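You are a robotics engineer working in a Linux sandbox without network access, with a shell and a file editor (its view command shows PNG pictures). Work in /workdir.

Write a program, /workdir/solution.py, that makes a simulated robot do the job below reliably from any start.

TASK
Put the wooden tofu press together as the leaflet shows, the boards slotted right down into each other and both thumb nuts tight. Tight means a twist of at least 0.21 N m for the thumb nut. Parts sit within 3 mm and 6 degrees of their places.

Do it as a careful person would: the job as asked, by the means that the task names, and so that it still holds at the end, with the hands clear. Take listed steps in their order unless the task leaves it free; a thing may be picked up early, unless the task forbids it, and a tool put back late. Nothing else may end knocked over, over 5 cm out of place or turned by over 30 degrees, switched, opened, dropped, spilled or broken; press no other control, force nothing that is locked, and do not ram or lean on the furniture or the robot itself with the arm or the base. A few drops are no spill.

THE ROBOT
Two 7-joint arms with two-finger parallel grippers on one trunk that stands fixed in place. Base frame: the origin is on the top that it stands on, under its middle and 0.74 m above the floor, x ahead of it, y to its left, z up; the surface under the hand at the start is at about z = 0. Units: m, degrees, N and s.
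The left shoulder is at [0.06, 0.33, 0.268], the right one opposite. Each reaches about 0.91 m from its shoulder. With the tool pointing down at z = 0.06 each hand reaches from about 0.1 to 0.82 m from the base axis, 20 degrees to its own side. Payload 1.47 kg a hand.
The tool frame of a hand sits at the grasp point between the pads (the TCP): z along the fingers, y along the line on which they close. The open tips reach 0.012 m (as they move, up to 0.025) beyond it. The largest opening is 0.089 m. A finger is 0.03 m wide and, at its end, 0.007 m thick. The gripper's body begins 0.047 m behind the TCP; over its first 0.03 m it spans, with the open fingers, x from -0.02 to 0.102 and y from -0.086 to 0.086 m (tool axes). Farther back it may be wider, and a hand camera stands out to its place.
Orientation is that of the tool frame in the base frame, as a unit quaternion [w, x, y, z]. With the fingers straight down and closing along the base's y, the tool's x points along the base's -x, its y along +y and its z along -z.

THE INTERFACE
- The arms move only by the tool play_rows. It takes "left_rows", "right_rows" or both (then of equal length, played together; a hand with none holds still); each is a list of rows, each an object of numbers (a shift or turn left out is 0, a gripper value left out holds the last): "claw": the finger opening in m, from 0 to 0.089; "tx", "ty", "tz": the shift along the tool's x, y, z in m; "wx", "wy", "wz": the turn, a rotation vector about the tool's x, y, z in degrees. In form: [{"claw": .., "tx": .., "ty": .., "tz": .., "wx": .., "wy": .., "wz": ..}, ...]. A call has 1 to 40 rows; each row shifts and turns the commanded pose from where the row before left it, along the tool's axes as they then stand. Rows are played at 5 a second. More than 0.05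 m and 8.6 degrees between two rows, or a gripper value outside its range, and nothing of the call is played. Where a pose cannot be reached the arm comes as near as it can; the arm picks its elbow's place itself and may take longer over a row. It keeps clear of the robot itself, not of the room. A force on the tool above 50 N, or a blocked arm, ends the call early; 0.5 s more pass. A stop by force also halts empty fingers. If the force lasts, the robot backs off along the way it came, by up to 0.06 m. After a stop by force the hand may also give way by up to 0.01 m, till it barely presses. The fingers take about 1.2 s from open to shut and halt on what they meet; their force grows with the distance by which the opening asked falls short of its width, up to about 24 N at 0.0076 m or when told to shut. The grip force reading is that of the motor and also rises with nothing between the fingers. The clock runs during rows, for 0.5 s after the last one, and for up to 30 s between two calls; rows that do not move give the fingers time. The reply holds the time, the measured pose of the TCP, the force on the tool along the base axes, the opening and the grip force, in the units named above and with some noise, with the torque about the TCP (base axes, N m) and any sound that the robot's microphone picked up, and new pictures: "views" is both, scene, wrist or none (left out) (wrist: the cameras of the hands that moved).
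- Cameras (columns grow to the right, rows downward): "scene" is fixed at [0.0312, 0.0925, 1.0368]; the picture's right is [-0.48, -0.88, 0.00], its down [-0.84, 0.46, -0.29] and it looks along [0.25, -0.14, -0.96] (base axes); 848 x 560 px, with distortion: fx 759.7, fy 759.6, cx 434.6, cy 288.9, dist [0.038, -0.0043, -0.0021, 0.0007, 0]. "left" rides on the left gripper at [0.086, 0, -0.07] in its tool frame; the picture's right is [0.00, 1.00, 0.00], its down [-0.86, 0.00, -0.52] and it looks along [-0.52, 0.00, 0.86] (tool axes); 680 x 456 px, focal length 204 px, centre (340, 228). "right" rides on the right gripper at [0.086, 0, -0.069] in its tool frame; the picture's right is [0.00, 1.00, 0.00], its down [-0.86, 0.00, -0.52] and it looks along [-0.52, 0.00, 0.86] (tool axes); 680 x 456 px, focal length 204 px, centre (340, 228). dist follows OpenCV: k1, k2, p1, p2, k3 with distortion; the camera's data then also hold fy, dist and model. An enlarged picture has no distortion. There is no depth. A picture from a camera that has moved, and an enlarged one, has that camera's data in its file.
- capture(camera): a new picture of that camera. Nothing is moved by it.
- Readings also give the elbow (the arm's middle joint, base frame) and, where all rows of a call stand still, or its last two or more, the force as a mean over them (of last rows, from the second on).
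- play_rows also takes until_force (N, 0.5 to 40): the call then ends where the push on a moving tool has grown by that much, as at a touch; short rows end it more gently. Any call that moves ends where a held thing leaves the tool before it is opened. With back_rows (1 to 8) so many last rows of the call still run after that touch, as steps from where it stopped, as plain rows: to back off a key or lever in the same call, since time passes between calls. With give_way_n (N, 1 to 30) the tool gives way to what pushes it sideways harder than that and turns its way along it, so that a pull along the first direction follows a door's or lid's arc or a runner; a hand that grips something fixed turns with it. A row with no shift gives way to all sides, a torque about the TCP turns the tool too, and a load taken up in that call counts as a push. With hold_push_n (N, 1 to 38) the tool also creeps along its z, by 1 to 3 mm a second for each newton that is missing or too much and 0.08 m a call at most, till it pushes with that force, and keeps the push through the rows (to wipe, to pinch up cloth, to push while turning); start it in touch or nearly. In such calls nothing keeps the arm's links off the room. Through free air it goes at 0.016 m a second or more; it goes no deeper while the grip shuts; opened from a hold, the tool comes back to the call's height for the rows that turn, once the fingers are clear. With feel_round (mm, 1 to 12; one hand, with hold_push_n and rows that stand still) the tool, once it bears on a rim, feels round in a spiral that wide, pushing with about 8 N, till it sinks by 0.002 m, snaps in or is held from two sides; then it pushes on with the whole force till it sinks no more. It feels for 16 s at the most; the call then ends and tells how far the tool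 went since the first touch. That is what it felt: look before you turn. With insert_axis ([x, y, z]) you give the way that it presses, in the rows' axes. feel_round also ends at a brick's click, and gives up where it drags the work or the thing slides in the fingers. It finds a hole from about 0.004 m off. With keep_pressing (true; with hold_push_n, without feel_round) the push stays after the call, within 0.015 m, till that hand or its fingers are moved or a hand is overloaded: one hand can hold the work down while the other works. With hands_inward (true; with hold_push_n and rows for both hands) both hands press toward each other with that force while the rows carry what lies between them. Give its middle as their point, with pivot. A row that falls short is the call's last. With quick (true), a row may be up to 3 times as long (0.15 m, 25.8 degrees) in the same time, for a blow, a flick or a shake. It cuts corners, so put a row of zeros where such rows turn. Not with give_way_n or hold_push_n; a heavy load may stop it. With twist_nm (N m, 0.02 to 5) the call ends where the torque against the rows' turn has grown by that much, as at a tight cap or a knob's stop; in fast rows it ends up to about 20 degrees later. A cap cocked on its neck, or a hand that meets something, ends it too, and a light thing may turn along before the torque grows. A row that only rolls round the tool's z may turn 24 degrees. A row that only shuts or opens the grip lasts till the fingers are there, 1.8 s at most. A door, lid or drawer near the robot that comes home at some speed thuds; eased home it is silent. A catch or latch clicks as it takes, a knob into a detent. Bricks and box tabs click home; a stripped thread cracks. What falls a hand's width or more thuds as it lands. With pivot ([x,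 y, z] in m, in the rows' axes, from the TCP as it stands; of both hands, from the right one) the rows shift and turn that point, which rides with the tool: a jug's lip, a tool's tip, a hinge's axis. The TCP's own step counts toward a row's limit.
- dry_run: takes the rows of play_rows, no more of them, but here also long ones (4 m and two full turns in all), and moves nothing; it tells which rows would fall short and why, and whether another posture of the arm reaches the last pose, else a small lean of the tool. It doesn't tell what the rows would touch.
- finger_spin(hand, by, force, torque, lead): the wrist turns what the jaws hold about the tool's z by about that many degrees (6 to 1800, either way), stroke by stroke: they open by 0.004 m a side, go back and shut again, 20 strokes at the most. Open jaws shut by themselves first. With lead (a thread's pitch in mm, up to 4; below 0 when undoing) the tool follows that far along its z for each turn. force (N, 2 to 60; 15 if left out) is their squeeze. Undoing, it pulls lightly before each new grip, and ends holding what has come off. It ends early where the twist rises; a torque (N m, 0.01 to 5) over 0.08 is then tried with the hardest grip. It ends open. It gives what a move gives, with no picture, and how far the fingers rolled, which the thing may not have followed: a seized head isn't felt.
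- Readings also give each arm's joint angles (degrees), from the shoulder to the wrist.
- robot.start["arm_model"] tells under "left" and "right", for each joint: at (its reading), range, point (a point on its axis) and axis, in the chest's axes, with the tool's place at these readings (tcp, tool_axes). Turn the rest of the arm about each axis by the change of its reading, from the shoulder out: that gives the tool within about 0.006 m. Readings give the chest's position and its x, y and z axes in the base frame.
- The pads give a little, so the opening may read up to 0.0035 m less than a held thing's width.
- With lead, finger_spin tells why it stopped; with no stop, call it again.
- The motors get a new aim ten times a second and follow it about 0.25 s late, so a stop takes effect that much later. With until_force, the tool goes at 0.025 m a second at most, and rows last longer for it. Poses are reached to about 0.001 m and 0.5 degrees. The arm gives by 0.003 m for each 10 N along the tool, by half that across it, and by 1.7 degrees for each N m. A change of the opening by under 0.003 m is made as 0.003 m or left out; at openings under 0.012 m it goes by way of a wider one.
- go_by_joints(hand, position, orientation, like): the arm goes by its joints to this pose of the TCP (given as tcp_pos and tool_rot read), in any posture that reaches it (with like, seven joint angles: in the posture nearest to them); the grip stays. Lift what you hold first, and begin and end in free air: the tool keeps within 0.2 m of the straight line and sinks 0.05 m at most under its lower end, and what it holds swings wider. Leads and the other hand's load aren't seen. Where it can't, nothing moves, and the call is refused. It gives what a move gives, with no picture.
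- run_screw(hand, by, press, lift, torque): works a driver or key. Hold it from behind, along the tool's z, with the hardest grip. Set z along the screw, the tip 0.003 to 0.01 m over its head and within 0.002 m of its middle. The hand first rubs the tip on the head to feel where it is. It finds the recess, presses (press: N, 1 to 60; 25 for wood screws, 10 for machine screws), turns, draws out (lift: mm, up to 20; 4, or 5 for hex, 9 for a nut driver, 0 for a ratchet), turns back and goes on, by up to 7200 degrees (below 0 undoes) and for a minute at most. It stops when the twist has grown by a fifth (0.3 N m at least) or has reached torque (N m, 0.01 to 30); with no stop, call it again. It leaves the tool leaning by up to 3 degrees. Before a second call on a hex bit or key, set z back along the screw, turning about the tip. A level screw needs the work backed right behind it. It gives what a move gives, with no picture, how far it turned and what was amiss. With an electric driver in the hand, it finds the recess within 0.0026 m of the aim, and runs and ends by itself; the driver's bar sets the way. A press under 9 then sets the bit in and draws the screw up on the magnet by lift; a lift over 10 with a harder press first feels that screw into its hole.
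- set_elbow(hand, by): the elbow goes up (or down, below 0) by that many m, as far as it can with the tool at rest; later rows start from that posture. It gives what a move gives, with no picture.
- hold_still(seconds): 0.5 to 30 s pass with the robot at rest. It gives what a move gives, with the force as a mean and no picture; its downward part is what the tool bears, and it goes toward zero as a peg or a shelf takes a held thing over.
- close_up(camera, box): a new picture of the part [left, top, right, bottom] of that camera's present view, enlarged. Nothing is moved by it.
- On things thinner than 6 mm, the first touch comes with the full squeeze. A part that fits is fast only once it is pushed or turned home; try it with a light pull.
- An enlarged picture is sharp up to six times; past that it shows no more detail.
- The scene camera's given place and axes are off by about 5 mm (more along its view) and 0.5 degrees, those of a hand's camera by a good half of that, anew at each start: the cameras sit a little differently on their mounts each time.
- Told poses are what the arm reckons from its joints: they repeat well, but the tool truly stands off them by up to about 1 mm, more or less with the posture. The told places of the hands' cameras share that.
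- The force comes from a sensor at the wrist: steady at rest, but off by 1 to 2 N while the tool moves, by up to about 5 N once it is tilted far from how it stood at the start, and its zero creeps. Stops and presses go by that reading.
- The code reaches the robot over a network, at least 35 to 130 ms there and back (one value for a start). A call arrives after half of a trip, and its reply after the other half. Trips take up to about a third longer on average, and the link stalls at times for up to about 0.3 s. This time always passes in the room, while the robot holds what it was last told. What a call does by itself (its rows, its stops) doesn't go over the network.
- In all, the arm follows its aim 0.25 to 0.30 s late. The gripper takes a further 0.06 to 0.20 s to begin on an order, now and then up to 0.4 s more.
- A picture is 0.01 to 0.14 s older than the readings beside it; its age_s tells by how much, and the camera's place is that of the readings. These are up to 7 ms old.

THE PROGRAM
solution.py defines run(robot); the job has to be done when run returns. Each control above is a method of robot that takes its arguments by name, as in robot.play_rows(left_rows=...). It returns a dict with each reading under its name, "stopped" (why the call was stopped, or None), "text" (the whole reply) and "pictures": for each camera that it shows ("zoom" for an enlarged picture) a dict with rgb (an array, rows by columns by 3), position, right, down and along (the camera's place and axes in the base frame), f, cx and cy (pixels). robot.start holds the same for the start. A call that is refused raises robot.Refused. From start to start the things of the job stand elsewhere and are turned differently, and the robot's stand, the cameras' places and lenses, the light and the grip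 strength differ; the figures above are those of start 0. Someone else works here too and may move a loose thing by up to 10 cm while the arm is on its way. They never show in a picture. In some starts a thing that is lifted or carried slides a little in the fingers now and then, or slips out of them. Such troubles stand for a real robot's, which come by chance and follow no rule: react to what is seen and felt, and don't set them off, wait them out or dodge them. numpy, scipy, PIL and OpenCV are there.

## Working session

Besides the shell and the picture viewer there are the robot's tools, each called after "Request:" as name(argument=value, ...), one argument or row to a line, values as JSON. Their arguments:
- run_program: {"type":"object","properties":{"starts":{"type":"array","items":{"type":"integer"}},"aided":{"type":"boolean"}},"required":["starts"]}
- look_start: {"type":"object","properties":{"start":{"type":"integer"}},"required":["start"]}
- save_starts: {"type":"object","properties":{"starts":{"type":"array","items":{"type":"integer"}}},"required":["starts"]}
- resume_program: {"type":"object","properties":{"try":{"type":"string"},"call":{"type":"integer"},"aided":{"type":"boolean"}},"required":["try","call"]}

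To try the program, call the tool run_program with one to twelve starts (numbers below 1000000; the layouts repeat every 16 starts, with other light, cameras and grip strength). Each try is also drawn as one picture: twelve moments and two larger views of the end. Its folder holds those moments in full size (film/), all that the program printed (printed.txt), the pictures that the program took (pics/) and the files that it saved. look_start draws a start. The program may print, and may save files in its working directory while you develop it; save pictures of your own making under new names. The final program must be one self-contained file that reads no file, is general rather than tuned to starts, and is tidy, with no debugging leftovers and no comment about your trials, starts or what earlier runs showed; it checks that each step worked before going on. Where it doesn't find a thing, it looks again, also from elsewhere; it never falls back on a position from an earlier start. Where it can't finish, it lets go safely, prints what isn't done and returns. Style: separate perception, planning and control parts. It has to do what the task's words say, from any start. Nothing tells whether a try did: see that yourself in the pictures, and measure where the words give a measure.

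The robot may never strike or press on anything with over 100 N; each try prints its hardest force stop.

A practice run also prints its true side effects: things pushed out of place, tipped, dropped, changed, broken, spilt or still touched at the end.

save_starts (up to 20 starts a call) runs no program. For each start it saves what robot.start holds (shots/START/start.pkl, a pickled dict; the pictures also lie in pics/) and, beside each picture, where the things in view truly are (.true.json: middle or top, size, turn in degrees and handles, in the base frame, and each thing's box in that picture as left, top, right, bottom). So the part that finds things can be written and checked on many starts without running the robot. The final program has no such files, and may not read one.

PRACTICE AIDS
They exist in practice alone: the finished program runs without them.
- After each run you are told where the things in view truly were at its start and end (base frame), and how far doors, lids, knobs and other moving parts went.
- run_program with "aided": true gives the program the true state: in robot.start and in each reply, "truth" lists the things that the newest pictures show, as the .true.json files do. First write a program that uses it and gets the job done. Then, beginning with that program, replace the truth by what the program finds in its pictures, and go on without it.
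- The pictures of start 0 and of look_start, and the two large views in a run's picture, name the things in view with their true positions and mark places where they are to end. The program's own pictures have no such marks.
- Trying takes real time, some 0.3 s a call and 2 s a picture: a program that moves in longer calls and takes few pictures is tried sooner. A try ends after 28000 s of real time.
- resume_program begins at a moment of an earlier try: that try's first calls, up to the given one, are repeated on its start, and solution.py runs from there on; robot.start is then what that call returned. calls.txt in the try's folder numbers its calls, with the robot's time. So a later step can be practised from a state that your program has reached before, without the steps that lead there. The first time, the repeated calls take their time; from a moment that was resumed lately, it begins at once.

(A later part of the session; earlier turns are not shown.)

```bash
cd /workdir/src; cat 00_head.py 10_geometry.py 20_shape.py 21_room.py 22_kit.py
```

```text
"""Put the wooden tofu press together as its leaflet shows.

The file has five parts: geometry, the shapes of the kit and of the robot,
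perception, planning, and control; the job that uses them comes last.
Lengths are in metres and angles in radians unless a name says otherwise.
"""
import copy
import functools
import itertools
from collections import Counter
from dataclasses import dataclass, field, replace

import cv2
import numpy as np
from scipy import ndimage
from scipy.sparse.csgraph import dijkstra
from scipy.spatial import ConvexHull
from scipy.spatial.transform import Rotation

MM = 0.001
DEG = np.pi / 180
# =============================================================================
# Geometry: a pose is a 4 x 4 matrix
# =============================================================================


def pose(xyz=(0, 0, 0), turn=(0, 0, 0)):
    """The pose with that origin and that rotation vector or rotation matrix."""
    turn = np.asarray(turn, float)
    result = np.eye(4)
    result[:3, :3] = turn if turn.ndim == 2 else cv2.Rodrigues(turn)[0]
    result[:3, 3] = xyz
    return result


def squared_up(matrix):
    """The rotation matrix nearest to a rounded one."""
    return Rotation.from_matrix(matrix).as_matrix()


def flat(x, y, yaw, z=0.0):
    """An upright pose, turned by yaw about the vertical."""
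    return pose((x, y, z), (0, 0, yaw))


def inverse(frame):
    back = frame[:3, :3].T
    return pose(-back @ frame[:3, 3], back)


def apply(frame, points):
    return np.asarray(points) @ frame[:3, :3].T + frame[:3, 3]


def placed_all(frames, points):
    """The points as they lie in each of the frames."""
    frames = np.asarray(frames)
    return points @ frames[:, :3, :3].mT + frames[:, None, :3, 3]


def shifted(frame, by):
    return pose(by) @ frame


def raised(frame, by):
    return shifted(frame, (0, 0, by))


def yaw_of(frame):
    return np.arctan2(frame[1, 0], frame[0, 0])


def tilt_of(frame):
    return np.arccos(np.clip(frame[2, 2], -1, 1))


def on_its_side(frame):
    return abs(frame[2, 2]) < 0.8


def turn_of(frame):
    return Rotation.from_matrix(frame[:3, :3]).as_rotvec()


def offset(start, end):
    """Shift and rotation vector from one pose to another, in the first one's axes."""
    step = inverse(start) @ end
    return np.r_[step[:3, 3], turn_of(step)]


def between(start, end, share):
    """The pose that lies that share of the way from one pose to another."""
    step = share * offset(start, end)
    return start @ pose(step[:3], step[3:])


def distance(a, b):
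    return np.linalg.norm(a[:3, 3] - b[:3, 3])


def unit(vectors):
    vectors = np.asarray(vectors, float)
    return vectors / np.maximum(np.linalg.norm(vectors, axis=-1, keepdims=True), 1e-12)


def wrapped(angle, period=2 * np.pi):
    return (angle + period / 2) % period - period / 2


def circle(count, phase=0.0):
    """Unit vectors spread evenly round the z axis."""
    angles = phase + np.arange(count) * 2 * np.pi / count
    return np.c_[np.cos(angles), np.sin(angles), np.zeros(count)]


X_AXIS, Y_AXIS, Z_AXIS = np.eye(3)
SPHERE = unit([way for way in itertools.product((-1, 0, 1), repeat=3) if any(way)])
DOWN = pose(turn=np.diag([-1.0, 1.0, -1.0]))    # a tool that points straight down


def ways_round(place, count):
    """The poses that look the same for a thing with that many ways round."""
    return [place @ flat(0, 0, k * 2 * np.pi / count) for k in range(count)]
# =============================================================================
# Shapes of the kit and of the robot
# =============================================================================


class Shape:
    """A rigid thing as convex solids, which hide and collide, and as edges, which are seen.

    An edge is kept as samples: a point on the axis of its rounding, its direction, the normals
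    of the two faces that meet there, the rounding's radius, and a flag for a drum's flank.
    """

    FACETS = 12

    def __init__(self, spacing=2.5 * MM):
        self.spacing = spacing
        self.planes = np.zeros((0, self.FACETS + 2, 4))
        self.corners = []
        self.samples = np.zeros((0, 14))

    @classmethod
    def joined(cls, things):
        """One shape out of (shape, pose) pairs."""
        whole = cls()
        for shape, place in things:
            for planes, corners in zip(shape.planes, shape.corners):
                whole.solid(planes[:, :3] @ place[:3, :3].T, apply(place, corners))
            directions = [shape.samples[:, i:i + 3] @ place[:3, :3].T for i in (3, 6, 9)]
            samples = np.hstack([apply(place, shape.samples[:, :3]), *directions, shape.samples[:, 12:]])
            whole.samples = np.r_[whole.samples, samples]
        return whole

    def solid(self, normals, corners):
        normals, corners = np.asarray(normals, float), np.asarray(corners, float)
        planes = np.c_[normals, (corners @ normals.T).max(0)]
        self.planes = np.r_[self.planes, np.resize(planes, (1, self.FACETS + 2, 4))]
        self.corners.append(corners)

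    def block(self, low, high, frame=np.eye(4)):
        corners = apply(frame, list(itertools.product(*zip(low, high))))
        self.solid(np.r_[frame[:3, :3].T, -frame[:3, :3].T], corners)

    def drum(self, x, y, radius, low, high):
        sides = circle(self.FACETS)
        rim = radius * circle(self.FACETS, np.pi / self.FACETS)
        self.solid(np.r_[sides, [Z_AXIS, -Z_AXIS]], np.r_[rim + (x, y, low), rim + (x, y, high)])

    def wedge(self, outline, low, high):
        """The convex hull of an outline in y and z, drawn out along x."""
        hull = np.asarray(outline, float)[ConvexHull(outline).vertices]
        sides = unit(np.roll(hull, -1, 0) - hull)
        normals = np.c_[np.zeros(len(hull)), sides[:, 1], -sides[:, 0]]
        self.solid(np.r_[normals, [X_AXIS, -X_AXIS]], [(x, *corner) for x in (low, high) for corner in hull])

    def _add(self, points, tangents, first, second, rounding=0.0, flank=0.0):
        columns = [np.broadcast_to(part, points.shape) for part in (points, tangents, first, second)]
        extra = np.tile((rounding, flank), (len(points), 1))
        self.samples = np.r_[self.samples, np.hstack(columns + [extra])]

    def _along(self, start, end):
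        start, end = np.asarray(start, float), np.asarray(end, float)
        count = max(2, round(np.linalg.norm(end - start) / self.spacing))
        return start + np.outer(np.arange(1, count + 1) / (count + 1), end - start), unit(end - start)

    def edge(self, start, end, first, second, rounding=0.0):
        points, tangent = self._along(start, end)
        self._add(points - rounding * np.add(first, second), tangent, first, second, rounding)

    def flanks(self, x, y, radius, low, high):
        """The two outlines of an upright drum."""
        points, tangent = self._along((x, y, low), (x, y, high))
        for side in (-1, 1):
            self._add(points, tangent, X_AXIS, X_AXIS, radius, side)

    def ring(self, x, y, z, radius, count, facing=Z_AXIS):
        spokes = circle(count)
        self._add(radius * spokes + (x, y, z), np.cross(Z_AXIS, spokes), facing, facing)

    def turned_edges(self, x, y, profile, lobes=0, lobe_depth=0.0):
        """The rims and flanks of a turned thing; its profile of (radius, z) runs anticlockwise."""
        profile = np.asarray(profile, float)
        faces = unit(np.diff(profile, axis=0))[:, ::-1] * (1, -1)
        for (radius, z), below, above in zip(profile[1:], faces, faces[1:]):
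            spokes = circle(max(12, round(2 * np.pi * radius / self.spacing)))
            wave = lobes * np.arctan2(spokes[:, 1:2], spokes[:, :1])
            scale = 1 - lobe_depth / 2 * (1 + np.cos(wave))
            outward = unit(scale * spokes - lobes * lobe_depth / 2 * np.sin(wave) * np.cross(Z_AXIS, spokes))
            self._add(radius * scale * spokes + (x, y, z), np.cross(Z_AXIS, outward),
                      *(face[0] * outward + face[1] * Z_AXIS for face in (below, above)))
        for start, end in zip(profile, profile[1:]):
            if start[0] == end[0] and start[1] < end[1] and not lobes:
                self.flanks(x, y, start[0], start[1], end[1])

    def marking(self, outline, z):
        """The outline of a recess in a top face."""
        for start, end in zip(outline, np.roll(outline, -1, 0)):
            self.edge((*start, z), (*end, z), Z_AXIS, Z_AXIS)

    def prism_edges(self, outline, low, high, axes=(0, 1, 2), rounding=0.0, ends=(-1, 1), walls=True):
        """The edges of an outline (anticlockwise, along axes[:2]) drawn out along axes[2]."""
        basis = np.eye(3)[list(axes)]
        corners = np.asarray(outline, float) @ basis[:2]
        sides = unit(np.roll(outline, -1, 0) - np.asarray(outline))
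        normals = sides[:, ::-1] * (1, -1) @ basis[:2]
        for i, corner in enumerate(corners):
            following = corners[(i + 1) % len(corners)]
            for end in ends:
                level = basis[2] * (high if end > 0 else low)
                self.edge(corner + level, following + level, normals[i], end * basis[2], rounding)
            if walls:
                convex = sides[i - 1, 0] * sides[i, 1] > sides[i - 1, 1] * sides[i, 0]
                self.edge(corner + basis[2] * low, corner + basis[2] * high, normals[i - 1], normals[i],
                          rounding if convex else 0.0)

    def edges_from(self, eye):
        """Points and directions of the edges that face an eye, given in the shape's frame."""
        axis, tangent, first, second = (self.samples[:, i:i + 3] for i in (0, 3, 6, 9))
        rounding, flank = self.samples[:, 12:13], self.samples[:, 13:]
        sight = unit(eye - axis)
        shown = np.c_[(first * sight).sum(1), (second * sight).sum(1)] > 0.02
        crease = unit(first + second)
        across = unit(np.cross(tangent, sight))
        across *= np.where(flank != 0, flank, np.sign((across * crease).sum(1, keepdims=True)))
        outward = np.where(shown.all(1, keepdims=True) & (flank == 0), crease, across)
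        keep = shown.any(1) | (flank[:, 0] != 0)
        return (axis + rounding * outward)[keep], tangent[keep]

    def hides(self, eye, points, grow):
        """Which points lie behind the solids, grown by that much, as seen from the eye."""
        if not len(self.planes):
            return np.zeros(len(points), bool)
        normals, reach = self.planes[..., :3], self.planes[..., 3] + grow
        rate = np.einsum("kpi,ni->nkp", normals, points - eye)
        rate = np.where(np.abs(rate) < 1e-12, 1e-12, rate)
        meets = (reach - normals @ eye) / rate
        enters = np.where(rate < 0, meets, 0.0).max(2)
        leaves = np.where(rate > 0, meets, 1.0).min(2)
        return (enters < leaves).any(1)

    @functools.cache
    def skin(self, spacing):
        """Points all over the surface of the solids, about that far apart."""
        points = []
        for corners in self.corners:
            for triangle in corners[ConvexHull(corners).simplices]:
                count = int(np.ptp(triangle, axis=0).max() / spacing * 1.5) + 1
                shares = np.mgrid[:count + 1, :count + 1].reshape(2, -1).T / count
                shares = shares[shares.sum(1) < 1 + 1e-9]
                points.append(triangle[0] + shares @ (triangle[1:] - triangle[0]))
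        points = np.vstack(points)
        points = points[np.unique(np.rint(points / spacing), axis=0, return_index=True)[1]]
        return np.vstack([points, *self.corners])


def rectangle(length, width, x=0.0, y=0.0):
    return np.array([(-1, -1), (1, -1), (1, 1), (-1, 1)]) * (length / 2, width / 2) + (x, y)
FAR = 0.05    # gaps are not told apart beyond this


class Room:
    """Convex solids in the base frame, to be kept clear of."""

    def __init__(self, things):
        self.solids = []
        for shape, place in things:
            for planes, corners in zip(shape.planes, shape.corners):
                normals, corners = planes[:, :3] @ place[:3, :3].T, apply(place, corners)
                self.solids.append((normals, planes[:, 3] + normals @ place[:3, 3], corners.min(0), corners.max(0)))

    def gaps(self, points, radii=0.0, far=FAR):
        """The gap between each ball and the nearest solid."""
        centres = points.reshape(-1, 3)
        reach = far + np.max(radii)
        gaps = np.full(len(centres), reach)
        least, most = centres.min(0) - reach, centres.max(0) + reach
        for normals, offsets, low, high in self.solids:
            if (low < most).all() and (high > least).all():
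                near = ((centres > low - reach) & (centres < high + reach)).all(1)
                gaps[near] = np.minimum(gaps[near], (centres[near] @ normals.T - offsets).max(1))
        return np.minimum(gaps.reshape(points.shape[:-1]) - radii, far)


BASE_TOP = 22 * MM
POST_X = 88 * MM
POST_SHOULDER = 94.5 * MM
POST_TOP = 134.5 * MM
GROOVE_Y = 34 * MM       # where the long boards stand, and so where the short ones are slotted
CROSSING_X = 54 * MM     # where the short boards stand, and so where the long ones are slotted
BOARD_THICKNESS = 8 * MM
RACK_FLOOR = 10 * MM
RACK_Y = 21 * MM


def slab_shape(length, width, height, rounding):
    shape = Shape()
    shape.block((-length / 2, -width / 2, 0), (length / 2, width / 2, height))
    shape.prism_edges(rectangle(length, width), 0, height, rounding=rounding)
    return shape


def base_shape():
    shape = slab_shape(220 * MM, 116 * MM, BASE_TOP, 0.2 * MM)
    for side in (-1, 1):
        shape.marking(rectangle(145.4 * MM, 9.3 * MM, y=side * GROOVE_Y), BASE_TOP)
        shape.drum(side * 30 * MM, 0, 4 * MM, BASE_TOP, 30 * MM)
        shape.ring(side * 30 * MM, 0, 30.7 * MM, 3 * MM, 12)
        x = side * POST_X
        shape.drum(x, 0, 7.4 * MM, BASE_TOP, POST_SHOULDER)
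        shape.drum(x, 0, 4 * MM, POST_SHOULDER, POST_TOP - 0.5 * MM)
        shape.turned_edges(x, 0, [(7.4 * MM, BASE_TOP), (7.4 * MM, POST_SHOULDER), (4 * MM, POST_SHOULDER)])
        shape.turned_edges(x, 0, [(3.95 * MM, POST_SHOULDER), (3.95 * MM, POST_TOP - MM), (3 * MM, POST_TOP),
                                  (0, POST_TOP)])
    return shape


def plate_shape():
    shape = slab_shape(97 * MM, 57 * MM, 12 * MM, 0.5 * MM)
    for side in (-1, 1):
        shape.ring(side * 30 * MM, 0, 12 * MM, 4.6 * MM, 16)
    return shape


def board_shape(length, height, slot_x, slots_up):
    end, inner, outer = length / 2, slot_x - 4.4 * MM, slot_x + 4.4 * MM
    floor, half, flare = height - 25.3 * MM, BOARD_THICKNESS / 2, 2 * MM
    right = [(end, 0), (end, height), (outer + flare, height), (outer, height - flare), (outer, floor),
             (inner, floor), (inner, height - flare), (inner - flare, height)]
    outline = np.array(right + [(-x, z) for x, z in reversed(right)])
    shape = Shape()
    shape.prism_edges(outline if slots_up else (outline * (1, -1) + (0, height))[::-1], -half, half,
                      axes=(0, 2, 1), rounding=0.2 * MM)
    low, high = (0, floor) if slots_up else (height - floor, height)
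    shape.block((-end, -half, low), (end, half, high))
    for start, stop in ((-end, -outer - MM), (MM - inner, inner - MM), (outer + MM, end)):
        shape.block((start, -half, 0), (stop, half, height))
    return shape


def rack_shape(board_length):
    shape = slab_shape(board_length + 22 * MM, 80 * MM, RACK_FLOOR, 1.5 * MM)
    corner = np.array([board_length / 2 + 5 * MM, 9 * MM, 5 * MM])
    for side in (-1, 1):
        shape.block(-corner, corner, pose((0, side * RACK_Y, RACK_FLOOR + 5 * MM)))
    return shape


def plunger_shape():
    shape = slab_shape(98 * MM, 57.7 * MM, 9.4 * MM, 0.5 * MM)
    shape.block((-30 * MM, -11 * MM, 9.4 * MM), (30 * MM, 11 * MM, 57.2 * MM))
    shape.prism_edges(rectangle(59.8 * MM, 22 * MM), 9.4 * MM, 57.2 * MM, rounding=0.7 * MM, ends=(1,))
    return shape


def bar_shape():
    shape = slab_shape(208 * MM, 28 * MM, 14 * MM, 0.7 * MM)
    for side in (-1, 1):
        shape.ring(side * POST_X, 0, 14 * MM, 4.6 * MM, 16)
    return shape


def collar_shape(radius, bore, height, chamfer=MM, lobes=0, lobe_depth=0.0):
    """A chamfered drum with a hole."""
    shape = Shape(1.2 * MM)
    shape.drum(0, 0, radius * (1 - lobe_depth), 0, height - chamfer)
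    foot = [(bore, chamfer), (bore + chamfer, 0), (radius - chamfer, 0), (radius, chamfer)]
    shape.turned_edges(0, 0, foot + [(r, height - z) for r, z in reversed(foot)] + foot[:1], lobes, lobe_depth)
    return shape


def nut_shape():
    """A lobed head on a brass boss."""
    head, boss = collar_shape(16 * MM, 4.35 * MM, 12.5 * MM, MM, 8, 0.065), collar_shape(9 * MM, 4.2 * MM, 8 * MM, 0.8 * MM)
    return Shape.joined([(head, pose((0, 0, 5.5 * MM))), (boss, pose())])


def leaflet_shape():
    """A card that leans back on a stand; its face looks along -y."""
    shape = Shape(8 * MM)
    half, foot, top, height = 0.211, -0.097, 0.055, 0.267
    shape.wedge([(foot, 0), (-foot, 0), (-foot, height), (top, height)], -half, half)
    card = np.array([(-half, foot, 0), (half, foot, 0), (half, top, height), (-half, top, height)])
    facing = unit((0, -height, top - foot))
    for start, end in zip(card, np.roll(card, -1, 0)):
        shape.edge(start, end, facing, facing)
    return shape


@dataclass(frozen=True, eq=False)
class Hold:
    """How a resting part is gripped from above, across the y of a frame at the middle of its foot."""
    width: float
    tip_level: float                # how high above the foot the finger tips end
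    span: tuple = (0, 0)            # from and to how far off the middle
    lean: float = 30 * DEG          # how far the hand may lean along x
    rest: np.ndarray = field(default_factory=pose)    # the part's pose in that frame
    cost: float = 0.0


def side_holds(thickness, height, span):
    """The holds on a slab that lies on one of its long sides."""
    rest = pose((0, height / 2, thickness / 2), (90 * DEG, 0, 0))
    return tuple(Hold(height, 2 * MM, span, 10 * DEG, way @ rest) for way in ways_round(pose(), 2))


def board_holds(height, span, length):
    """A firm hold on a board, and a slight one for when something lies against it."""
    return (Hold(BOARD_THICKNESS, height - 25 * MM, (0, span)),
            Hold(BOARD_THICKNESS, height - 13 * MM, (0, length / 2), 40 * DEG, cost=3))


def collar_holds(width, height):
    """The holds on a round part: standing, standing where there is room on one side only, or on its side."""
    rest = pose((-height / 2, 0, width / 2), (0, 90 * DEG, 0))
    return (Hold(width, 3 * MM, lean=50 * DEG), Hold(width, 3 * MM, (5 * MM, 10 * MM), cost=0.5),
            *(Hold(width, max(width / 2 - 10 * MM, 2.5 * MM), (0, 0), 50 * DEG, way @ rest, 3)
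              for way in ways_round(pose(), 2)))


@dataclass(frozen=True, eq=False)
class Kind:
    """A sort of thing. Its frame is at the middle of its foot."""
    name: str
    shape: Shape
    colour: str
    turns: int = 2             # how many ways round it is the same
    holds: tuple = ()
    side_holds: tuple = ()     # on its top and foot; from these, the other hand has to take it over
    flips: bool = False        # it is the same upside down
    soft: bool = False

    @property
    def corners(self):
        return np.vstack(self.shape.corners)

    @property
    def middle(self):
        return Z_AXIS * self.corners[:, 2].max() / 2

    @property
    def round(self):
        return self.turns > 2

    @property
    def footprint(self):
        """Length, width and the y of the middle of what it is first known by: its slab, or a card's foot."""
        length, width, _ = np.ptp(self.shape.corners[0], axis=0)
        return (length, 0.012, 0.006 - width / 2) if self.turns == 1 else (length, width, 0.0)

    @property
    def slab(self):
        return 0.0 if self.turns == 1 else self.shape.corners[0][:, 2].max()

    @property
    def rests(self):
        """The ways in which a round part may lie on the table, as its poses in the frame of a place."""
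        by_upside = {round(hold.rest[2, 2]): hold.rest for hold in self.holds}
        return [way @ rest for rest in by_upside.values() for way in ways_round(pose(), 12 if on_its_side(rest) else 1)]

    def plainest(self, place):
        """Of the poses that look alike, one that is right way up and, for a round part on its side, has a level y."""
        if self.round and on_its_side(place):
            return place @ flat(0, 0, wrapped(np.arctan2(place[2, 1], place[2, 0]), np.pi))
        return place @ pose(2 * self.middle, (np.pi, 0, 0)) if self.flips and place[2, 2] < 0 else place

    def carrying(self, things):
        """This thing with others on it, given as (kind, pose) pairs in its frame."""
        shapes = [(self.shape, np.eye(4))] + [(kind.shape, place) for kind, place in things]
        return replace(self, shape=Shape.joined(shapes))


BASE = Kind("base", base_shape(), "dark")
PLATE = Kind("drain plate", plate_shape(), "white", 2, (Hold(57 * MM, 2.5 * MM, (0, 30 * MM)),), flips=True)
LONG_BOARD = Kind("long board", board_shape(144 * MM, 60 * MM, CROSSING_X, True), "pale", 2,
                  board_holds(60 * MM, 25 * MM, 144 * MM), side_holds(BOARD_THICKNESS, 60 * MM, (20 * MM, 35 * MM)))
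SHORT_BOARD = Kind("short board", board_shape(104 * MM, 50 * MM, GROOVE_Y, False), "orange", 2,
                   board_holds(50 * MM, 40 * MM, 104 * MM), side_holds(BOARD_THICKNESS, 50 * MM, (10 * MM, 35 * MM)))
PLUNGER = Kind("plunger", plunger_shape(), "pale", 2,
               (Hold(22 * MM, 41 * MM, (0, 10 * MM)), Hold(22 * MM, 20 * MM, (0, 0), 80 * DEG, cost=3),
                Hold(60 * MM, 20 * MM, (0, 0), 80 * DEG, flat(0, 0, 90 * DEG), 3)))
BAR = Kind("press bar", bar_shape(), "dark", 2, (Hold(28 * MM, 2.5 * MM, (0, 30 * MM)),),
           side_holds(28 * MM, 14 * MM, (30 * MM, 50 * MM)), flips=True)
BUFFER = Kind("buffer", collar_shape(11 * MM, 4.6 * MM, 16 * MM), "green", 16, collar_holds(22 * MM, 16 * MM),
              flips=True, soft=True)
ON_ITS_HEAD = Hold(31 * MM, 2 * MM, (0, 0), 50 * DEG, pose((0, 0, 18 * MM), (np.pi, 0, 0)), 2)
NUT = Kind("thumb nut", nut_shape(), "black", 8, (*collar_holds(31 * MM, 18 * MM), ON_ITS_HEAD))
LEAFLET = Kind("leaflet", leaflet_shape(), "white", 1)
RACKS = {LONG_BOARD: Kind("long rack", rack_shape(144 * MM), "orange"),
         SHORT_BOARD: Kind("short rack", rack_shape(104 * MM), "orange")}
RACK_SLOTS = [pose((0, side * RACK_Y, RACK_FLOOR)) for side in (-1, 1)]
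SLOT_LEANS = [pose((0, side * 2 * MM, MM), (side * 18 * DEG, 0, 0)) for side in (-1, 1)]    # a knocked board's poses


@dataclass(frozen=True, eq=False)
class Step:
    """Setting a part down: on its seat in the base's frame or, out of the leaflet's steps, on the table."""
    kind: Kind
    seat: np.ndarray
    gates: tuple = (0.0,)      # the heights above the seat at which it enters something, the highest first
    push: float = 5.0          # newtons
    holds: tuple = ()          # a narrower choice than the part's own, where the seat asks for that
    entry: float = None        # it may be let go this far into its last gate, and is not drawn out again from there
    play: tuple = (0.7 * MM, 0.7 * MM)    # how far apart the tries lie, along its x and y
    screwed: bool = False

    def accepts(self, held):
        """Whether a round part that has this pose in the tool's frame is held straight enough for the step."""
        if not (self.kind.round and self.holds):
            return True
        return -held[2, 2] > np.cos(self.holds[0].lean + 8 * DEG) and not (self.screwed and abs(held[0, 3]) > 3.5 * MM)


def both_sides(kind, x, y, z, yaw, *rest, **named):
    return [Step(kind, flat(side * x, side * y, yaw, z), *rest, **named) for side in (-1, 1)]


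STEPS = [
    Step(PLATE, flat(0, 0, 0, BASE_TOP), (9 * MM,), 10.0),
    *both_sides(LONG_BOARD, 0, GROOVE_Y, 12 * MM, 0, (22 * MM, 10 * MM), 10.0),
    # Between a post and the long boards there is no room for a finger, so a short board is held by its end.
    *both_sides(SHORT_BOARD, CROSSING_X, 0, BASE_TOP, 90 * DEG, (50 * MM, 25 * MM), 4.0,
                (Hold(BOARD_THICKNESS, 22 * MM, (55.5 * MM, 55.5 * MM), 0.0),), 1.8 * MM, (3 * MM, MM)),
    Step(PLUNGER, flat(0, 0, 0, 34 * MM), (38 * MM,), 8.0),
    Step(BAR, flat(0, 0, 0, POST_SHOULDER), (POST_TOP - POST_SHOULDER,), 10.0),
    # A hand that leans more would show its camera too little of the base.
    *both_sides(BUFFER, POST_X, 0, POST_SHOULDER + 14 * MM, 0, (26 * MM,), 6.0,
                (replace(BUFFER.holds[0], lean=10 * DEG),), 16 * MM),
    *both_sides(NUT, POST_X, 0, POST_SHOULDER + 30 * MM, 0, (10 * MM,), 4.0, (replace(NUT.holds[0], lean=0.0),),
                1 * MM, screwed=True),
]
```

```bash
cd /workdir/src; cat 24_gripper.py 38_world.py 40_arm.py 42_room.py
```

```text
FULL_OPENING = 0.089
FINGER_HALF_WIDTH = 0.015


def tip_reach(opening):
    """How far the finger tips reach beyond the tool's origin; they swing on 55 mm links."""
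    return np.sqrt(0.055 ** 2 - (opening / 2 - 0.009) ** 2) - 0.030


@functools.cache
def gripper_shape(opening, with_camera=False):
    """The gripper in the tool's frame."""
    shape = Shape()
    shape.wedge([(k * y, z) for k in (-1, 1) for y, z in ((0.045, -0.047), (0.056, -0.07), (0.056, -0.15))],
                -0.022, 0.025)
    shape.wedge([(k * y, z) for k in (-1, 1) for y, z in ((0.02, -0.066), (0.04, -0.09), (0.04, -0.16))],
                -0.038, 0.038)
    shape.block((-0.057, -0.016, -0.125), (-0.03, 0.016, -0.081))
    shape.block((-0.013, -0.066, -0.178), (0.013, 0.066, -0.15))
    if with_camera:
        mount = pose((0.086, 0, -0.0695), (0, -31 * DEG, 0))
        shape.block((-0.013, -0.013, -0.028), (0.013, 0.013, -0.001), mount)
        shape.block((-0.09, -0.006, -0.028), (-0.013, 0.006, -0.012), mount)
    pad, tip = opening / 2, tip_reach(opening)
    pivot, joint = np.array([0.035, -0.091]), np.array([pad + 0.026, tip - 0.061])
    along = unit(joint - pivot)
    out = along[::-1] * (1, -1)
    finger = np.array([(pad, tip), (pad + 0.0075, tip), (pad + 0.013, tip - 0.008), (pad, tip - 0.04),
                       (pad + 0.02, tip - 0.043)])
    links = np.array([(pad + 0.012, tip - 0.012), (pad + 0.002, tip - 0.04), (0.012, -0.07), pivot,
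                      joint + 0.008 * along, pivot + 0.054 * along + 0.023 * out, pivot + 0.03 * out])
    for side in (-1, 1):
        shape.wedge(finger * (side, 1), -FINGER_HALF_WIDTH, FINGER_HALF_WIDTH)
        shape.wedge(links * (side, 1), -0.0125, 0.0125)
    return shape


def open_fingers_shape():
    """The edges of the open fingers that stand out in the hand's own camera."""
    shape, facing = Shape(0.7 * MM), (0.7, 0, -0.7)
    lines = np.array([((-11, 44.45, 10.59), (11, 44.45, 10.59)), ((-14.51, 44.45, 7), (-14.51, 44.45, -22)),
                      ((15, 52.08, 8), (15, 52.08, -6)), ((12, 55.27, -4), (12, 55.27, -20)),
                      ((15, 46.8, 10.52), (15, 50.8, 10.52))]) * MM
    for side in (-1, 1):
        for start, end in lines * (1, side, 1):
            shape.edge(start, end, facing, facing)
    return shape


def link_balls():
    """Balls (x, y, z, radius) round the right arm in its zero posture, from its shoulder, and their links."""
    tubes = [
        (0, (0, 0, -290, 66), (0, 0, -290, 66)),
        (0, (0, 0, -230, 50), (0, 0, -120, 50)),
        (1, (0, 0, -90, 50), (0, 0, 0, 54)),
        (2, (0, 40, 0, 52), (0, 72, 0, 54)),
        (2, (0, 72, 30, 50), (0, 72, 105, 54)),
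        (2, (0, 35, 105, 52), (0, 0, 105, 54)),
        (3, (0, 0, 140, 48), (0, 10, 230, 48)),
        (3, (25, 30, 270, 52), (52, 30, 293, 52)),
        (4, (52, 0, 293, 50), (52, -55, 293, 52)),
        (4, (25, -70, 335, 40), (-25, -60, 390, 48)),
        (4, (-25, -25, 385, 46), (-25, 0, 385, 48)),
        (5, (-25, 0, 420, 43), (-25, 0, 490, 43)),
        (5, (-25, -15, 520, 42), (-25, -62, 580, 38)),
        (5, (-25, -64, 610, 38), (-25, -62, 638, 39)),
        (6, (-25, -30, 635, 42), (-25, 8, 635, 42)),
        (6, (-52, 0, 655, 43), (-101, 0, 635, 43)),
        (6, (-101, 0, 660, 42), (-101, 0, 720, 42)),
    ]
    balls, links = [], []
    for link, start, end in tubes:
        count = int(np.ceil(np.linalg.norm(np.subtract(end, start)) / 30)) + 1
        balls += list(np.linspace(start, end, count) * MM)
        links += [link] * count
    return np.array(balls), np.array(links)


LINK_BALLS, BALL_LINKS = link_balls()
HAND_BALLS = np.array([(0, 0, -110, 75), (0, -40, -40, 60), (0, 40, -40, 60), (80, 0, -90, 45)]) * MM
# The space round an arm's foot that the robot keeps its hands out of, from the point under the shoulder.
FOOT_BALLS = np.array([(16, 0, z, 63.5) for z in range(0, 76, 15)] + [(0, 0, z, 72) for z in range(110, 291, 20)]) * MM


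def mast_shape():
    """The robot's camera mast, which stands at the origin and leans back."""
    shape = Shape()
    shape.drum(0, 0, 0.053, 0, 0.06)
    shape.drum(0, 0, 0.042, 0.06, 0.09)
    shape.block((-0.11, -0.028, 0.09), (0.075, 0.028, 0.115))
    shape.block((-0.022, -0.02, 0), (0.022, 0.02, 1.0), pose((0, 0, 0.1), (0, -15 * DEG, 0)))
    return shape


def walls_shape(left, right):
    """The space round the work place in which walls may stand."""
    shape = Shape()
    shape.block((-1, left, -1), (1.5, left + 1, 2))
    shape.block((-1, right - 1, -1), (1.5, right, 2))
    shape.block((0.66, -2, -1), (1.5, 2, 2))
    shape.block((-1.5, -2, -1), (-0.35, 2, 2))
    return shape


MAST = mast_shape()
@dataclass(eq=False)
class Thing:
    kind: Kind
    pose: np.ndarray
    examined: bool = False    # its pose comes from a close look


@dataclass
class World:
    """What is known of the work place."""
    walls: Shape
    clutter: Shape                                  # things of no known shape
    base: Thing = None
    loose: list = field(default_factory=list)       # parts that wait to be built in
    built: list = field(default_factory=list)       # parts on the base, with poses in its frame
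    standing: list = field(default_factory=list)    # the racks and the leaflet
    misses: list = field(default_factory=list)      # places at which a part has been sought in vain
    guessed: bool = True                            # nothing has been seen yet

    @classmethod
    def unseen(cls, free_ys):
        """Before the first look, the whole table may be taken; the room is as wide as the given places show."""
        clutter = Shape()
        clutter.block((-0.2, -1, 0), (0.7, 1, 0.14))
        clutter.block((0.47, -1, 0), (0.7, 1, 0.27))
        return cls(walls_shape(max(0.55, max(free_ys) + 0.15), min(-0.48, min(free_ys) - 0.15)), clutter)

    @property
    def steps_left(self):
        return STEPS[len(self.built):]

    def step_for(self, kind):
        return next(step for step in self.steps_left if step.kind is kind)

    def seat_of(self, step):
        return self.base.pose @ step.seat

    def loose_ones(self, kind):
        return [thing for thing in self.loose if thing.kind is kind]

    def odds(self, place):
        """How likely it is that what looks like a part at that place is one."""
        misses = sum(distance(place, miss) < 12 * MM for miss in self.misses)
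        return 0.5 ** misses / (1 + (distance(place, self.base.pose) / 0.65) ** 4)

    def correct(self, thing, place):
        """Take in a close look; neighbours that have only been seen from afar will be off in the same way."""
        shift = (place - thing.pose)[:3, 3] * (1, 1, 0)
        for other in self.loose + self.standing:
            if not (thing.examined or other.examined) and distance(other.pose, place) < 0.1:
                other.pose = shifted(other.pose, shift)
        thing.pose, thing.examined = place, True

    def up_to(self, step):
        """The world as it will be when that step's turn has come."""
        steps = self.steps_left[:self.steps_left.index(step)]
        used = {earlier.kind for earlier in steps} - {step.kind}
        return replace(self, built=self.built + [Thing(step.kind, step.seat) for step in steps],
                       loose=[thing for thing in self.loose if thing.kind not in used])

    def built_solids(self):
        return [(thing.kind.shape, self.base.pose @ thing.pose) for thing in self.built]

    def seen_solids(self, without=None):
        """The things whose shapes are known, as (shape, pose) pairs."""
        things = [thing for thing in (self.base, *self.loose, *self.standing) if thing not in (None, without)]
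        return [(thing.kind.shape, thing.pose) for thing in things] + self.built_solids() + [(MAST, np.eye(4))]

    def solids(self, without=None):
        """All that the robot has to keep off, except the table."""
        return self.seen_solids(without) + [(self.clutter, np.eye(4)), (self.walls, np.eye(4))]


class Survey:
    """Takes stock of the table from far views: wide ones, and sharper ones of the work area."""

    LEAST_MERIT = 0.17

    def __init__(self, wide, sharp):
        for view in wide + sharp:
            view.colours = colours_of(view)
        self.wide, self.sharp, self.bare = wide, sharp, sharp

    def cover(self, things):
        self.wide, self.sharp = ([view.without(things) for view in views] for views in (self.wide, self.sharp))

    def best(self, options):
        """Of the (merit, things) options, the things of the best one, if that is good enough."""
        merit, things = max(options, key=lambda option: option[0], default=(0, []))
        things = things if merit > self.LEAST_MERIT else []
        self.cover([(thing.kind.shape, thing.pose) for thing in things])
        return things

    def base(self, built, before):
        """The base with what is built on it; in doubt, it has not been turned end for end."""
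        press = BASE.carrying([(thing.kind, thing.pose) for thing in built])
        press, options = replace(press, colour="wood" if built else "dark"), []
        for score, place in likely_places(press, self.sharp, TABLE_AREA, 3):
            for way in ways_round(place, 2 if built else 1):
                fit = fit_from_afar(press, self.sharp, way)
                favour = 1.2 if built and fit.pose[:3, 0] @ before.pose[:3, 0] > 0 else 1.0
                options.append((favour * score * fit.support ** 2, [Thing(press, fit.pose)]))
        return next((Thing(BASE, self.aligned(press, thing.pose)) for thing in self.best(options)), None)

    def aligned(self, kind, place):
        """Shift the cameras till they agree on a thing's place; gives that place, midway between their own."""
        fits = [fit_from_afar(kind, [view], place) for view in self.bare]
        if min(fit.support for fit in fits) < 0.5:
            return place
        middle = np.mean([fit.pose[:3, 3] for fit in fits], 0)
        for fit, sharp, bare in zip(fits, self.sharp, self.bare):
            sharp.frame = bare.frame = shifted(bare.frame, middle - fit.pose[:3, 3])
        return pose(middle, place[:3, :3])

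    def rack(self, board, wanted):
        """A board's rack, followed by the boards in it."""
        rack, options = RACKS[board], []
        loads = [slots for count in range(wanted + 1) for slots in itertools.combinations(RACK_SLOTS, count)]
        for score, place in likely_places(rack, self.sharp, TABLE_AREA, 3):
            fits = [(fit_from_afar(rack.carrying([(board, slot) for slot in slots]), self.sharp, place), slots)
                    for slots in loads]
            fit, slots = max(fits, key=lambda pair: pair[0].evidence)
            things = [Thing(rack, fit.pose)] + [Thing(board, fit.pose @ slot) for slot in slots]
            options.append((score * fit.support ** 2, things))
        return self.best(options)

    def leaflet(self, base):
        area = Area((0.4, base.pose[1, 3] - 0.3), (0.7, base.pose[1, 3] + 0.3))
        return self.best([(merit, [Thing(LEAFLET, fit.pose)]) for merit, fit in find(LEAFLET, self.wide, area)])

    def parts(self, world, kind, wanted):
        found = [(merit * world.odds(fit.pose), fit)
                 for merit, fit in find(kind, self.sharp, TABLE_AREA, count=10 if kind.round else 3)]
        things = []
        for merit, fit in sorted(found, key=lambda pair: -pair[0]):
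            if len(things) < wanted and all(distance(fit.pose, thing.pose) > kind.footprint[1] / 2
                                            for thing in things):
                things += self.best([(merit, [Thing(kind, fit.pose)])])
        return things

    def strays(self, world, kind, wanted, guesses, hints):
        """Look for parts of that kind in any pose, where one is missing or does not look level."""
        racks = [thing.pose for thing in world.standing if thing.kind is RACKS.get(kind)]
        guesses = guesses + [rack @ slot @ lean for rack in racks for slot in RACK_SLOTS for lean in SLOT_LEANS]
        things = world.loose_ones(kind)
        for thing in things + [None] * (wanted - len(things)):
            known, level = world.seen_solids(thing), Fit(pose())
            if thing:
                level = fit_part(self.bare, kind, thing.pose, [2 * MM, 2 * MM, MM, 0, 0, DEG], None, known)
            if level.quality < 0.7:
                fit = find_stray(kind, self.bare, known, guesses + [level.pose] * bool(thing), hints)
                if fit.quality > 0.68 and fit.evidence > 1.3 * max(level.evidence, 0) + 30:
                    world.loose = [other for other in world.loose if other is not thing] + [Thing(kind, fit.pose)]

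    def update(self, world, wanted, hints):
        """Fill in the world, in which the wanted kinds should lie loose; tells whether the base was found.

        The first of them may have fallen, near one of the hinted places.
        """
        base, before = self.base(world.built, world.base), world.loose + world.standing
        if not base:
            return False
        world.base, world.standing, world.loose = base, self.leaflet(base), []
        for board, rack in RACKS.items():
            things = self.rack(board, wanted.count(board)) or [thing for thing in before if thing.kind is rack]
            world.standing += things[:1]
            world.loose += things[1:]
        for kind in (PLUNGER, BAR, PLATE, BUFFER, NUT):
            if kind in wanted:
                world.loose += self.parts(world, kind, wanted.count(kind))
        for kind in wanted[:1]:
            guesses = [thing.pose for thing in before if thing.kind is kind]
            guesses.append(world.seat_of(world.step_for(kind)))
            self.strays(world, kind, wanted.count(kind), guesses, hints + guesses)
        if world.guessed:
            ys = [thing.pose[1, 3] for thing in world.loose + world.standing + [base]]
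            world.walls, world.guessed = walls_shape(max(0.55, max(ys) + 0.2), min(-0.48, min(ys) - 0.2)), False
        world.clutter = find_clutter([view.without(world.seen_solids(), grow=15 * MM) for view in self.wide])
        return True


def fit_part(views, kind, guess, sigma, pivot, blockers):
    """Like fit_edges; a round part's turn is left alone, except that a nut's lobes are tried at three turns."""
    if kind.round and not on_its_side(guess):
        sigma = [*sigma[:5], 7 * DEG * (kind is NUT)]
    fits = [fit_edges(views, kind.shape, guess @ flat(0, 0, turn * DEG), sigma, pivot, blockers)
            for turn in ((-15, 0, 15) if kind is NUT else (0,))]
    return max(fits, key=lambda fit: fit.support)


def fit_resting(views, kind, place, doubt, blockers):
    """Fit a part that may have slid, turned or rolled on what it rests on."""
    x, y, z = apply(place, kind.middle)
    turns = [7 * DEG, DEG, 10 * DEG] if kind.round and on_its_side(place) else [0, 0, doubt / 0.12]
    pivot = flat(x, y, np.arctan2(place[1, 2], place[0, 2]), z)
    return fit_part(views, kind, place, [doubt, doubt, MM, *turns], pivot, blockers)


def sight_loose(hand, world, thing, doubt):
    """A close look at a part that should rest near its known place; it lies otherwise if that fits clearly better."""
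    kind, place, blockers = thing.kind, thing.pose, [hand.blocker] + world.seen_solids(thing)
    unsure = kind.round and not thing.examined    # from afar, it looks much the same however it lies
    views = [hand.look_at(apply(place, kind.corners), 2 * doubt + (12 * MM if unsure else 4 * MM))]
    fit = fit_resting(views, kind, place, doubt, blockers)
    if unsure and fit.quality < 0.8:
        foot = apply(place, kind.corners)[:, 2].min()
        spot = flat(*apply(place, kind.middle)[:2], 0, foot if foot > 5 * MM else 0.0)
        fits = [fit_resting(views, kind, spot @ rest, doubt, blockers) for rest in kind.rests]
        fit = max(fit, *fits, key=lambda option: option.quality + 0.08 * (option is fit))
    if fit.quality < 0.85:
        place = fit.pose if kind.round else place
        sigma = doubt / np.array([1, 1, 1.5, 0.07, 0.07, 0.12])
        tipped = fit_edges(views, kind.shape, place, sigma, pose(apply(place, kind.middle)), blockers)
        if apply(tipped.pose, kind.corners)[:, 2].min() > -2 * MM and tipped.quality > fit.quality + 0.12:
            fit = tipped
    return replace(fit, pose=kind.plainest(fit.pose))


def sight_held(hand, world, views, held, doubt):
    """Where the hand's part is, near a pose in the tool's frame; it can slide between the pads, hardly across them."""
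    kind = hand.load.kind
    sigma = [max(doubt, 1.5 * MM), 0.4 * MM, doubt, 0.3 * DEG, doubt / (0.03 if kind.round else 0.08),
             10 * DEG * (kind is NUT) if kind.round else 0.3 * DEG]
    pinch = hand.tool @ pose((0, 0, tip_reach(hand.load.width) - 0.01))
    return fit_edges(views, kind.shape, hand.tool @ held, sigma, pinch, [hand.blocker] + world.seen_solids())


def sight_base(hand, world, views, blockers, doubt):
    sigma = [doubt, doubt, 1 * MM, 0.1 * DEG, 0.1 * DEG, doubt / 0.17]
    return fit_edges(views, BASE.shape, world.base.pose, sigma, None,
                     [*blockers, *hand.blockers, *world.built_solids()])


def sight_seated(hand, world, views, kind, place):
    """How a part that has been let go sits near its place."""
    sigma = [1.2 * MM, 1.2 * MM, 2.5 * MM, 1 * DEG, 1 * DEG, 1 * DEG]
    return fit_part(views, kind, place, sigma, None, [hand.blocker] + world.seen_solids())
# =============================================================================
# Planning
# =============================================================================


class Arm:
    """The kinematics of one arm. Postures come in batches, one to a row."""

    TURN_WEIGHT = 0.3    # metres that count as much as a radian
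    ELBOW_SEEDS = [(0, -0.3), *itertools.product((-1.7, -1.2, -0.7, -0.3, 0.3, 0.7, 1.2, 1.7), (-0.7, 0.4))]

    def __init__(self, model, chest):
        self.low, self.high = np.radians(model["range"]).T
        self.points = apply(chest, model["point"])
        self.axes = unit(model["axis"]) @ chest[:3, :3].T
        self.tool = chest @ pose(model["tcp"], squared_up(np.transpose(model["tool_axes"])))
        self.tool, self.points, self.axes, _ = (part[0] for part in self.forward(-np.radians([model["at"]])))
        self.shoulder = self.points[0]
        self.side = np.sign(self.shoulder[1])
        self.stalls = []    # postures from which the robot would not go on
        self.ball_centres = self.shoulder + LINK_BALLS[:, :3] * (1, -self.side, 1)

    def forward(self, postures):
        """The tool's poses, the joints' points and axes, and how each link has moved from the zero posture."""
        count = len(postures)
        turns = Rotation.from_rotvec((postures[..., None] * self.axes).reshape(-1, 3))
        turns = turns.as_matrix().reshape(count, 7, 3, 3)
        links = np.tile(np.eye(4), (count, 8, 1, 1))
        points, axes = np.empty((2, count, 7, 3))
        for joint, (point, axis) in enumerate(zip(self.points, self.axes)):
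            before, after = links[:, joint], links[:, joint + 1]
            points[:, joint] = before[:, :3, :3] @ point + before[:, :3, 3]
            axes[:, joint] = before[:, :3, :3] @ axis
            after[:, :3, :3] = before[:, :3, :3] @ turns[:, joint]
            after[:, :3, 3] = points[:, joint] - after[:, :3, :3] @ point
        return links[:, 7] @ self.tool, points, axes, links

    def toward(self, postures, goal, damping):
        """The smallest joint moves that take the tool to the goal, and how far off it is now."""
        tools, points, axes, _ = self.forward(postures)
        slopes = np.concatenate([np.cross(axes, tools[:, None, :3, 3] - points), axes * self.TURN_WEIGHT], 2)
        turns = Rotation.from_matrix(goal[:3, :3] @ tools[:, :3, :3].mT).as_rotvec()
        errors = np.c_[goal[:3, 3] - tools[:, :3, 3], self.TURN_WEIGHT * turns]
        moves = (slopes @ np.linalg.solve(slopes.mT @ slopes + damping * np.eye(6), errors[..., None]))[..., 0]
        return moves / np.maximum(1, np.abs(moves).max(1, keepdims=True) / 0.4), np.linalg.norm(errors, axis=1)

    def solve(self, goal):
        """A variety of postures that put the tool at the goal."""
        way = goal[:3, 3] - 0.2 * goal[:3, 2] - self.shoulder
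        bearing = np.arctan2(way[1], way[0]) * self.axes[0, 2]
        postures = np.array([(wrapped(bearing + swing), pitch, -swing, 2.0, 0.0, 1.2, roll)
                             for swing, pitch in self.ELBOW_SEEDS for roll in (-2.2, 0, 2.2)])
        for _ in range(30):
            moves, errors = self.toward(postures, goal, 3e-4)
            postures = np.clip(postures + moves, self.low + 0.1, self.high - 0.1)
        postures = postures[errors < MM]
        return postures[np.unique(np.rint(postures / 0.25), axis=0, return_index=True)[1]]

    def follow(self, postures, goals):
        """The postures that the arm takes as its tool is led through the goals, and which keep up."""
        track, keeps_up = [], np.ones(len(postures), bool)
        for goal in goals:
            for _ in range(4):
                moves, errors = self.toward(postures, goal, 1e-5)
                postures = postures + moves
            keeps_up &= errors < MM
            track.append(postures)
        return np.stack(track, 1), keeps_up

    def slack(self, postures):
        """How far the joint nearest to its end is from it."""
        return np.minimum(postures - self.low, self.high - postures).min(-1)

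    def balls(self, postures):
        """The link balls (x, y, z, radius) in each posture, and the tool's poses."""
        tools, _, _, links = self.forward(postures)
        frames = links[:, BALL_LINKS]
        centres = (frames[..., :3, :3] @ self.ball_centres[..., None])[..., 0] + frames[..., :3, 3]
        return np.concatenate([centres, np.broadcast_to(LINK_BALLS[:, 3:], (*centres.shape[:2], 1))], 2), tools

    def all_balls(self, posture):
        """Balls round the whole arm and its hand."""
        balls, tools = self.balls(posture[None])
        return np.r_[balls[0], np.c_[apply(tools[0], HAND_BALLS[:, :3]), HAND_BALLS[:, 3]]]

    def apart(self, first, second):
        """How far any part of the arm is from itself in two postures."""
        return np.linalg.norm(self.all_balls(first) - self.all_balls(second), axis=1).max()
def ball_gaps(first, second):
    """For each of a batch of sets of balls, the least gap to the balls of a second set."""
    a, b = first[..., :3], second[..., :3]
    squares = (a ** 2).sum(-1)[..., None] + (b ** 2).sum(-1)[..., None, :] - 2 * a @ b.mT
    return (np.sqrt(np.maximum(squares, 0)) - first[..., 3:] - second[..., None, :, 3]).min((-1, -2))


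def as_balls(points):
    return np.concatenate([points, np.zeros_like(points[..., :1])], -1)


def hand_points(opening, spacing):
    return gripper_shape(round(opening, 3), True).skin(spacing)


def shortfall(have, wanted):
    """A cost that rises from zero to one as a margin shrinks to nothing."""
    return np.clip(1 - have / wanted, 0, None) ** 2
```

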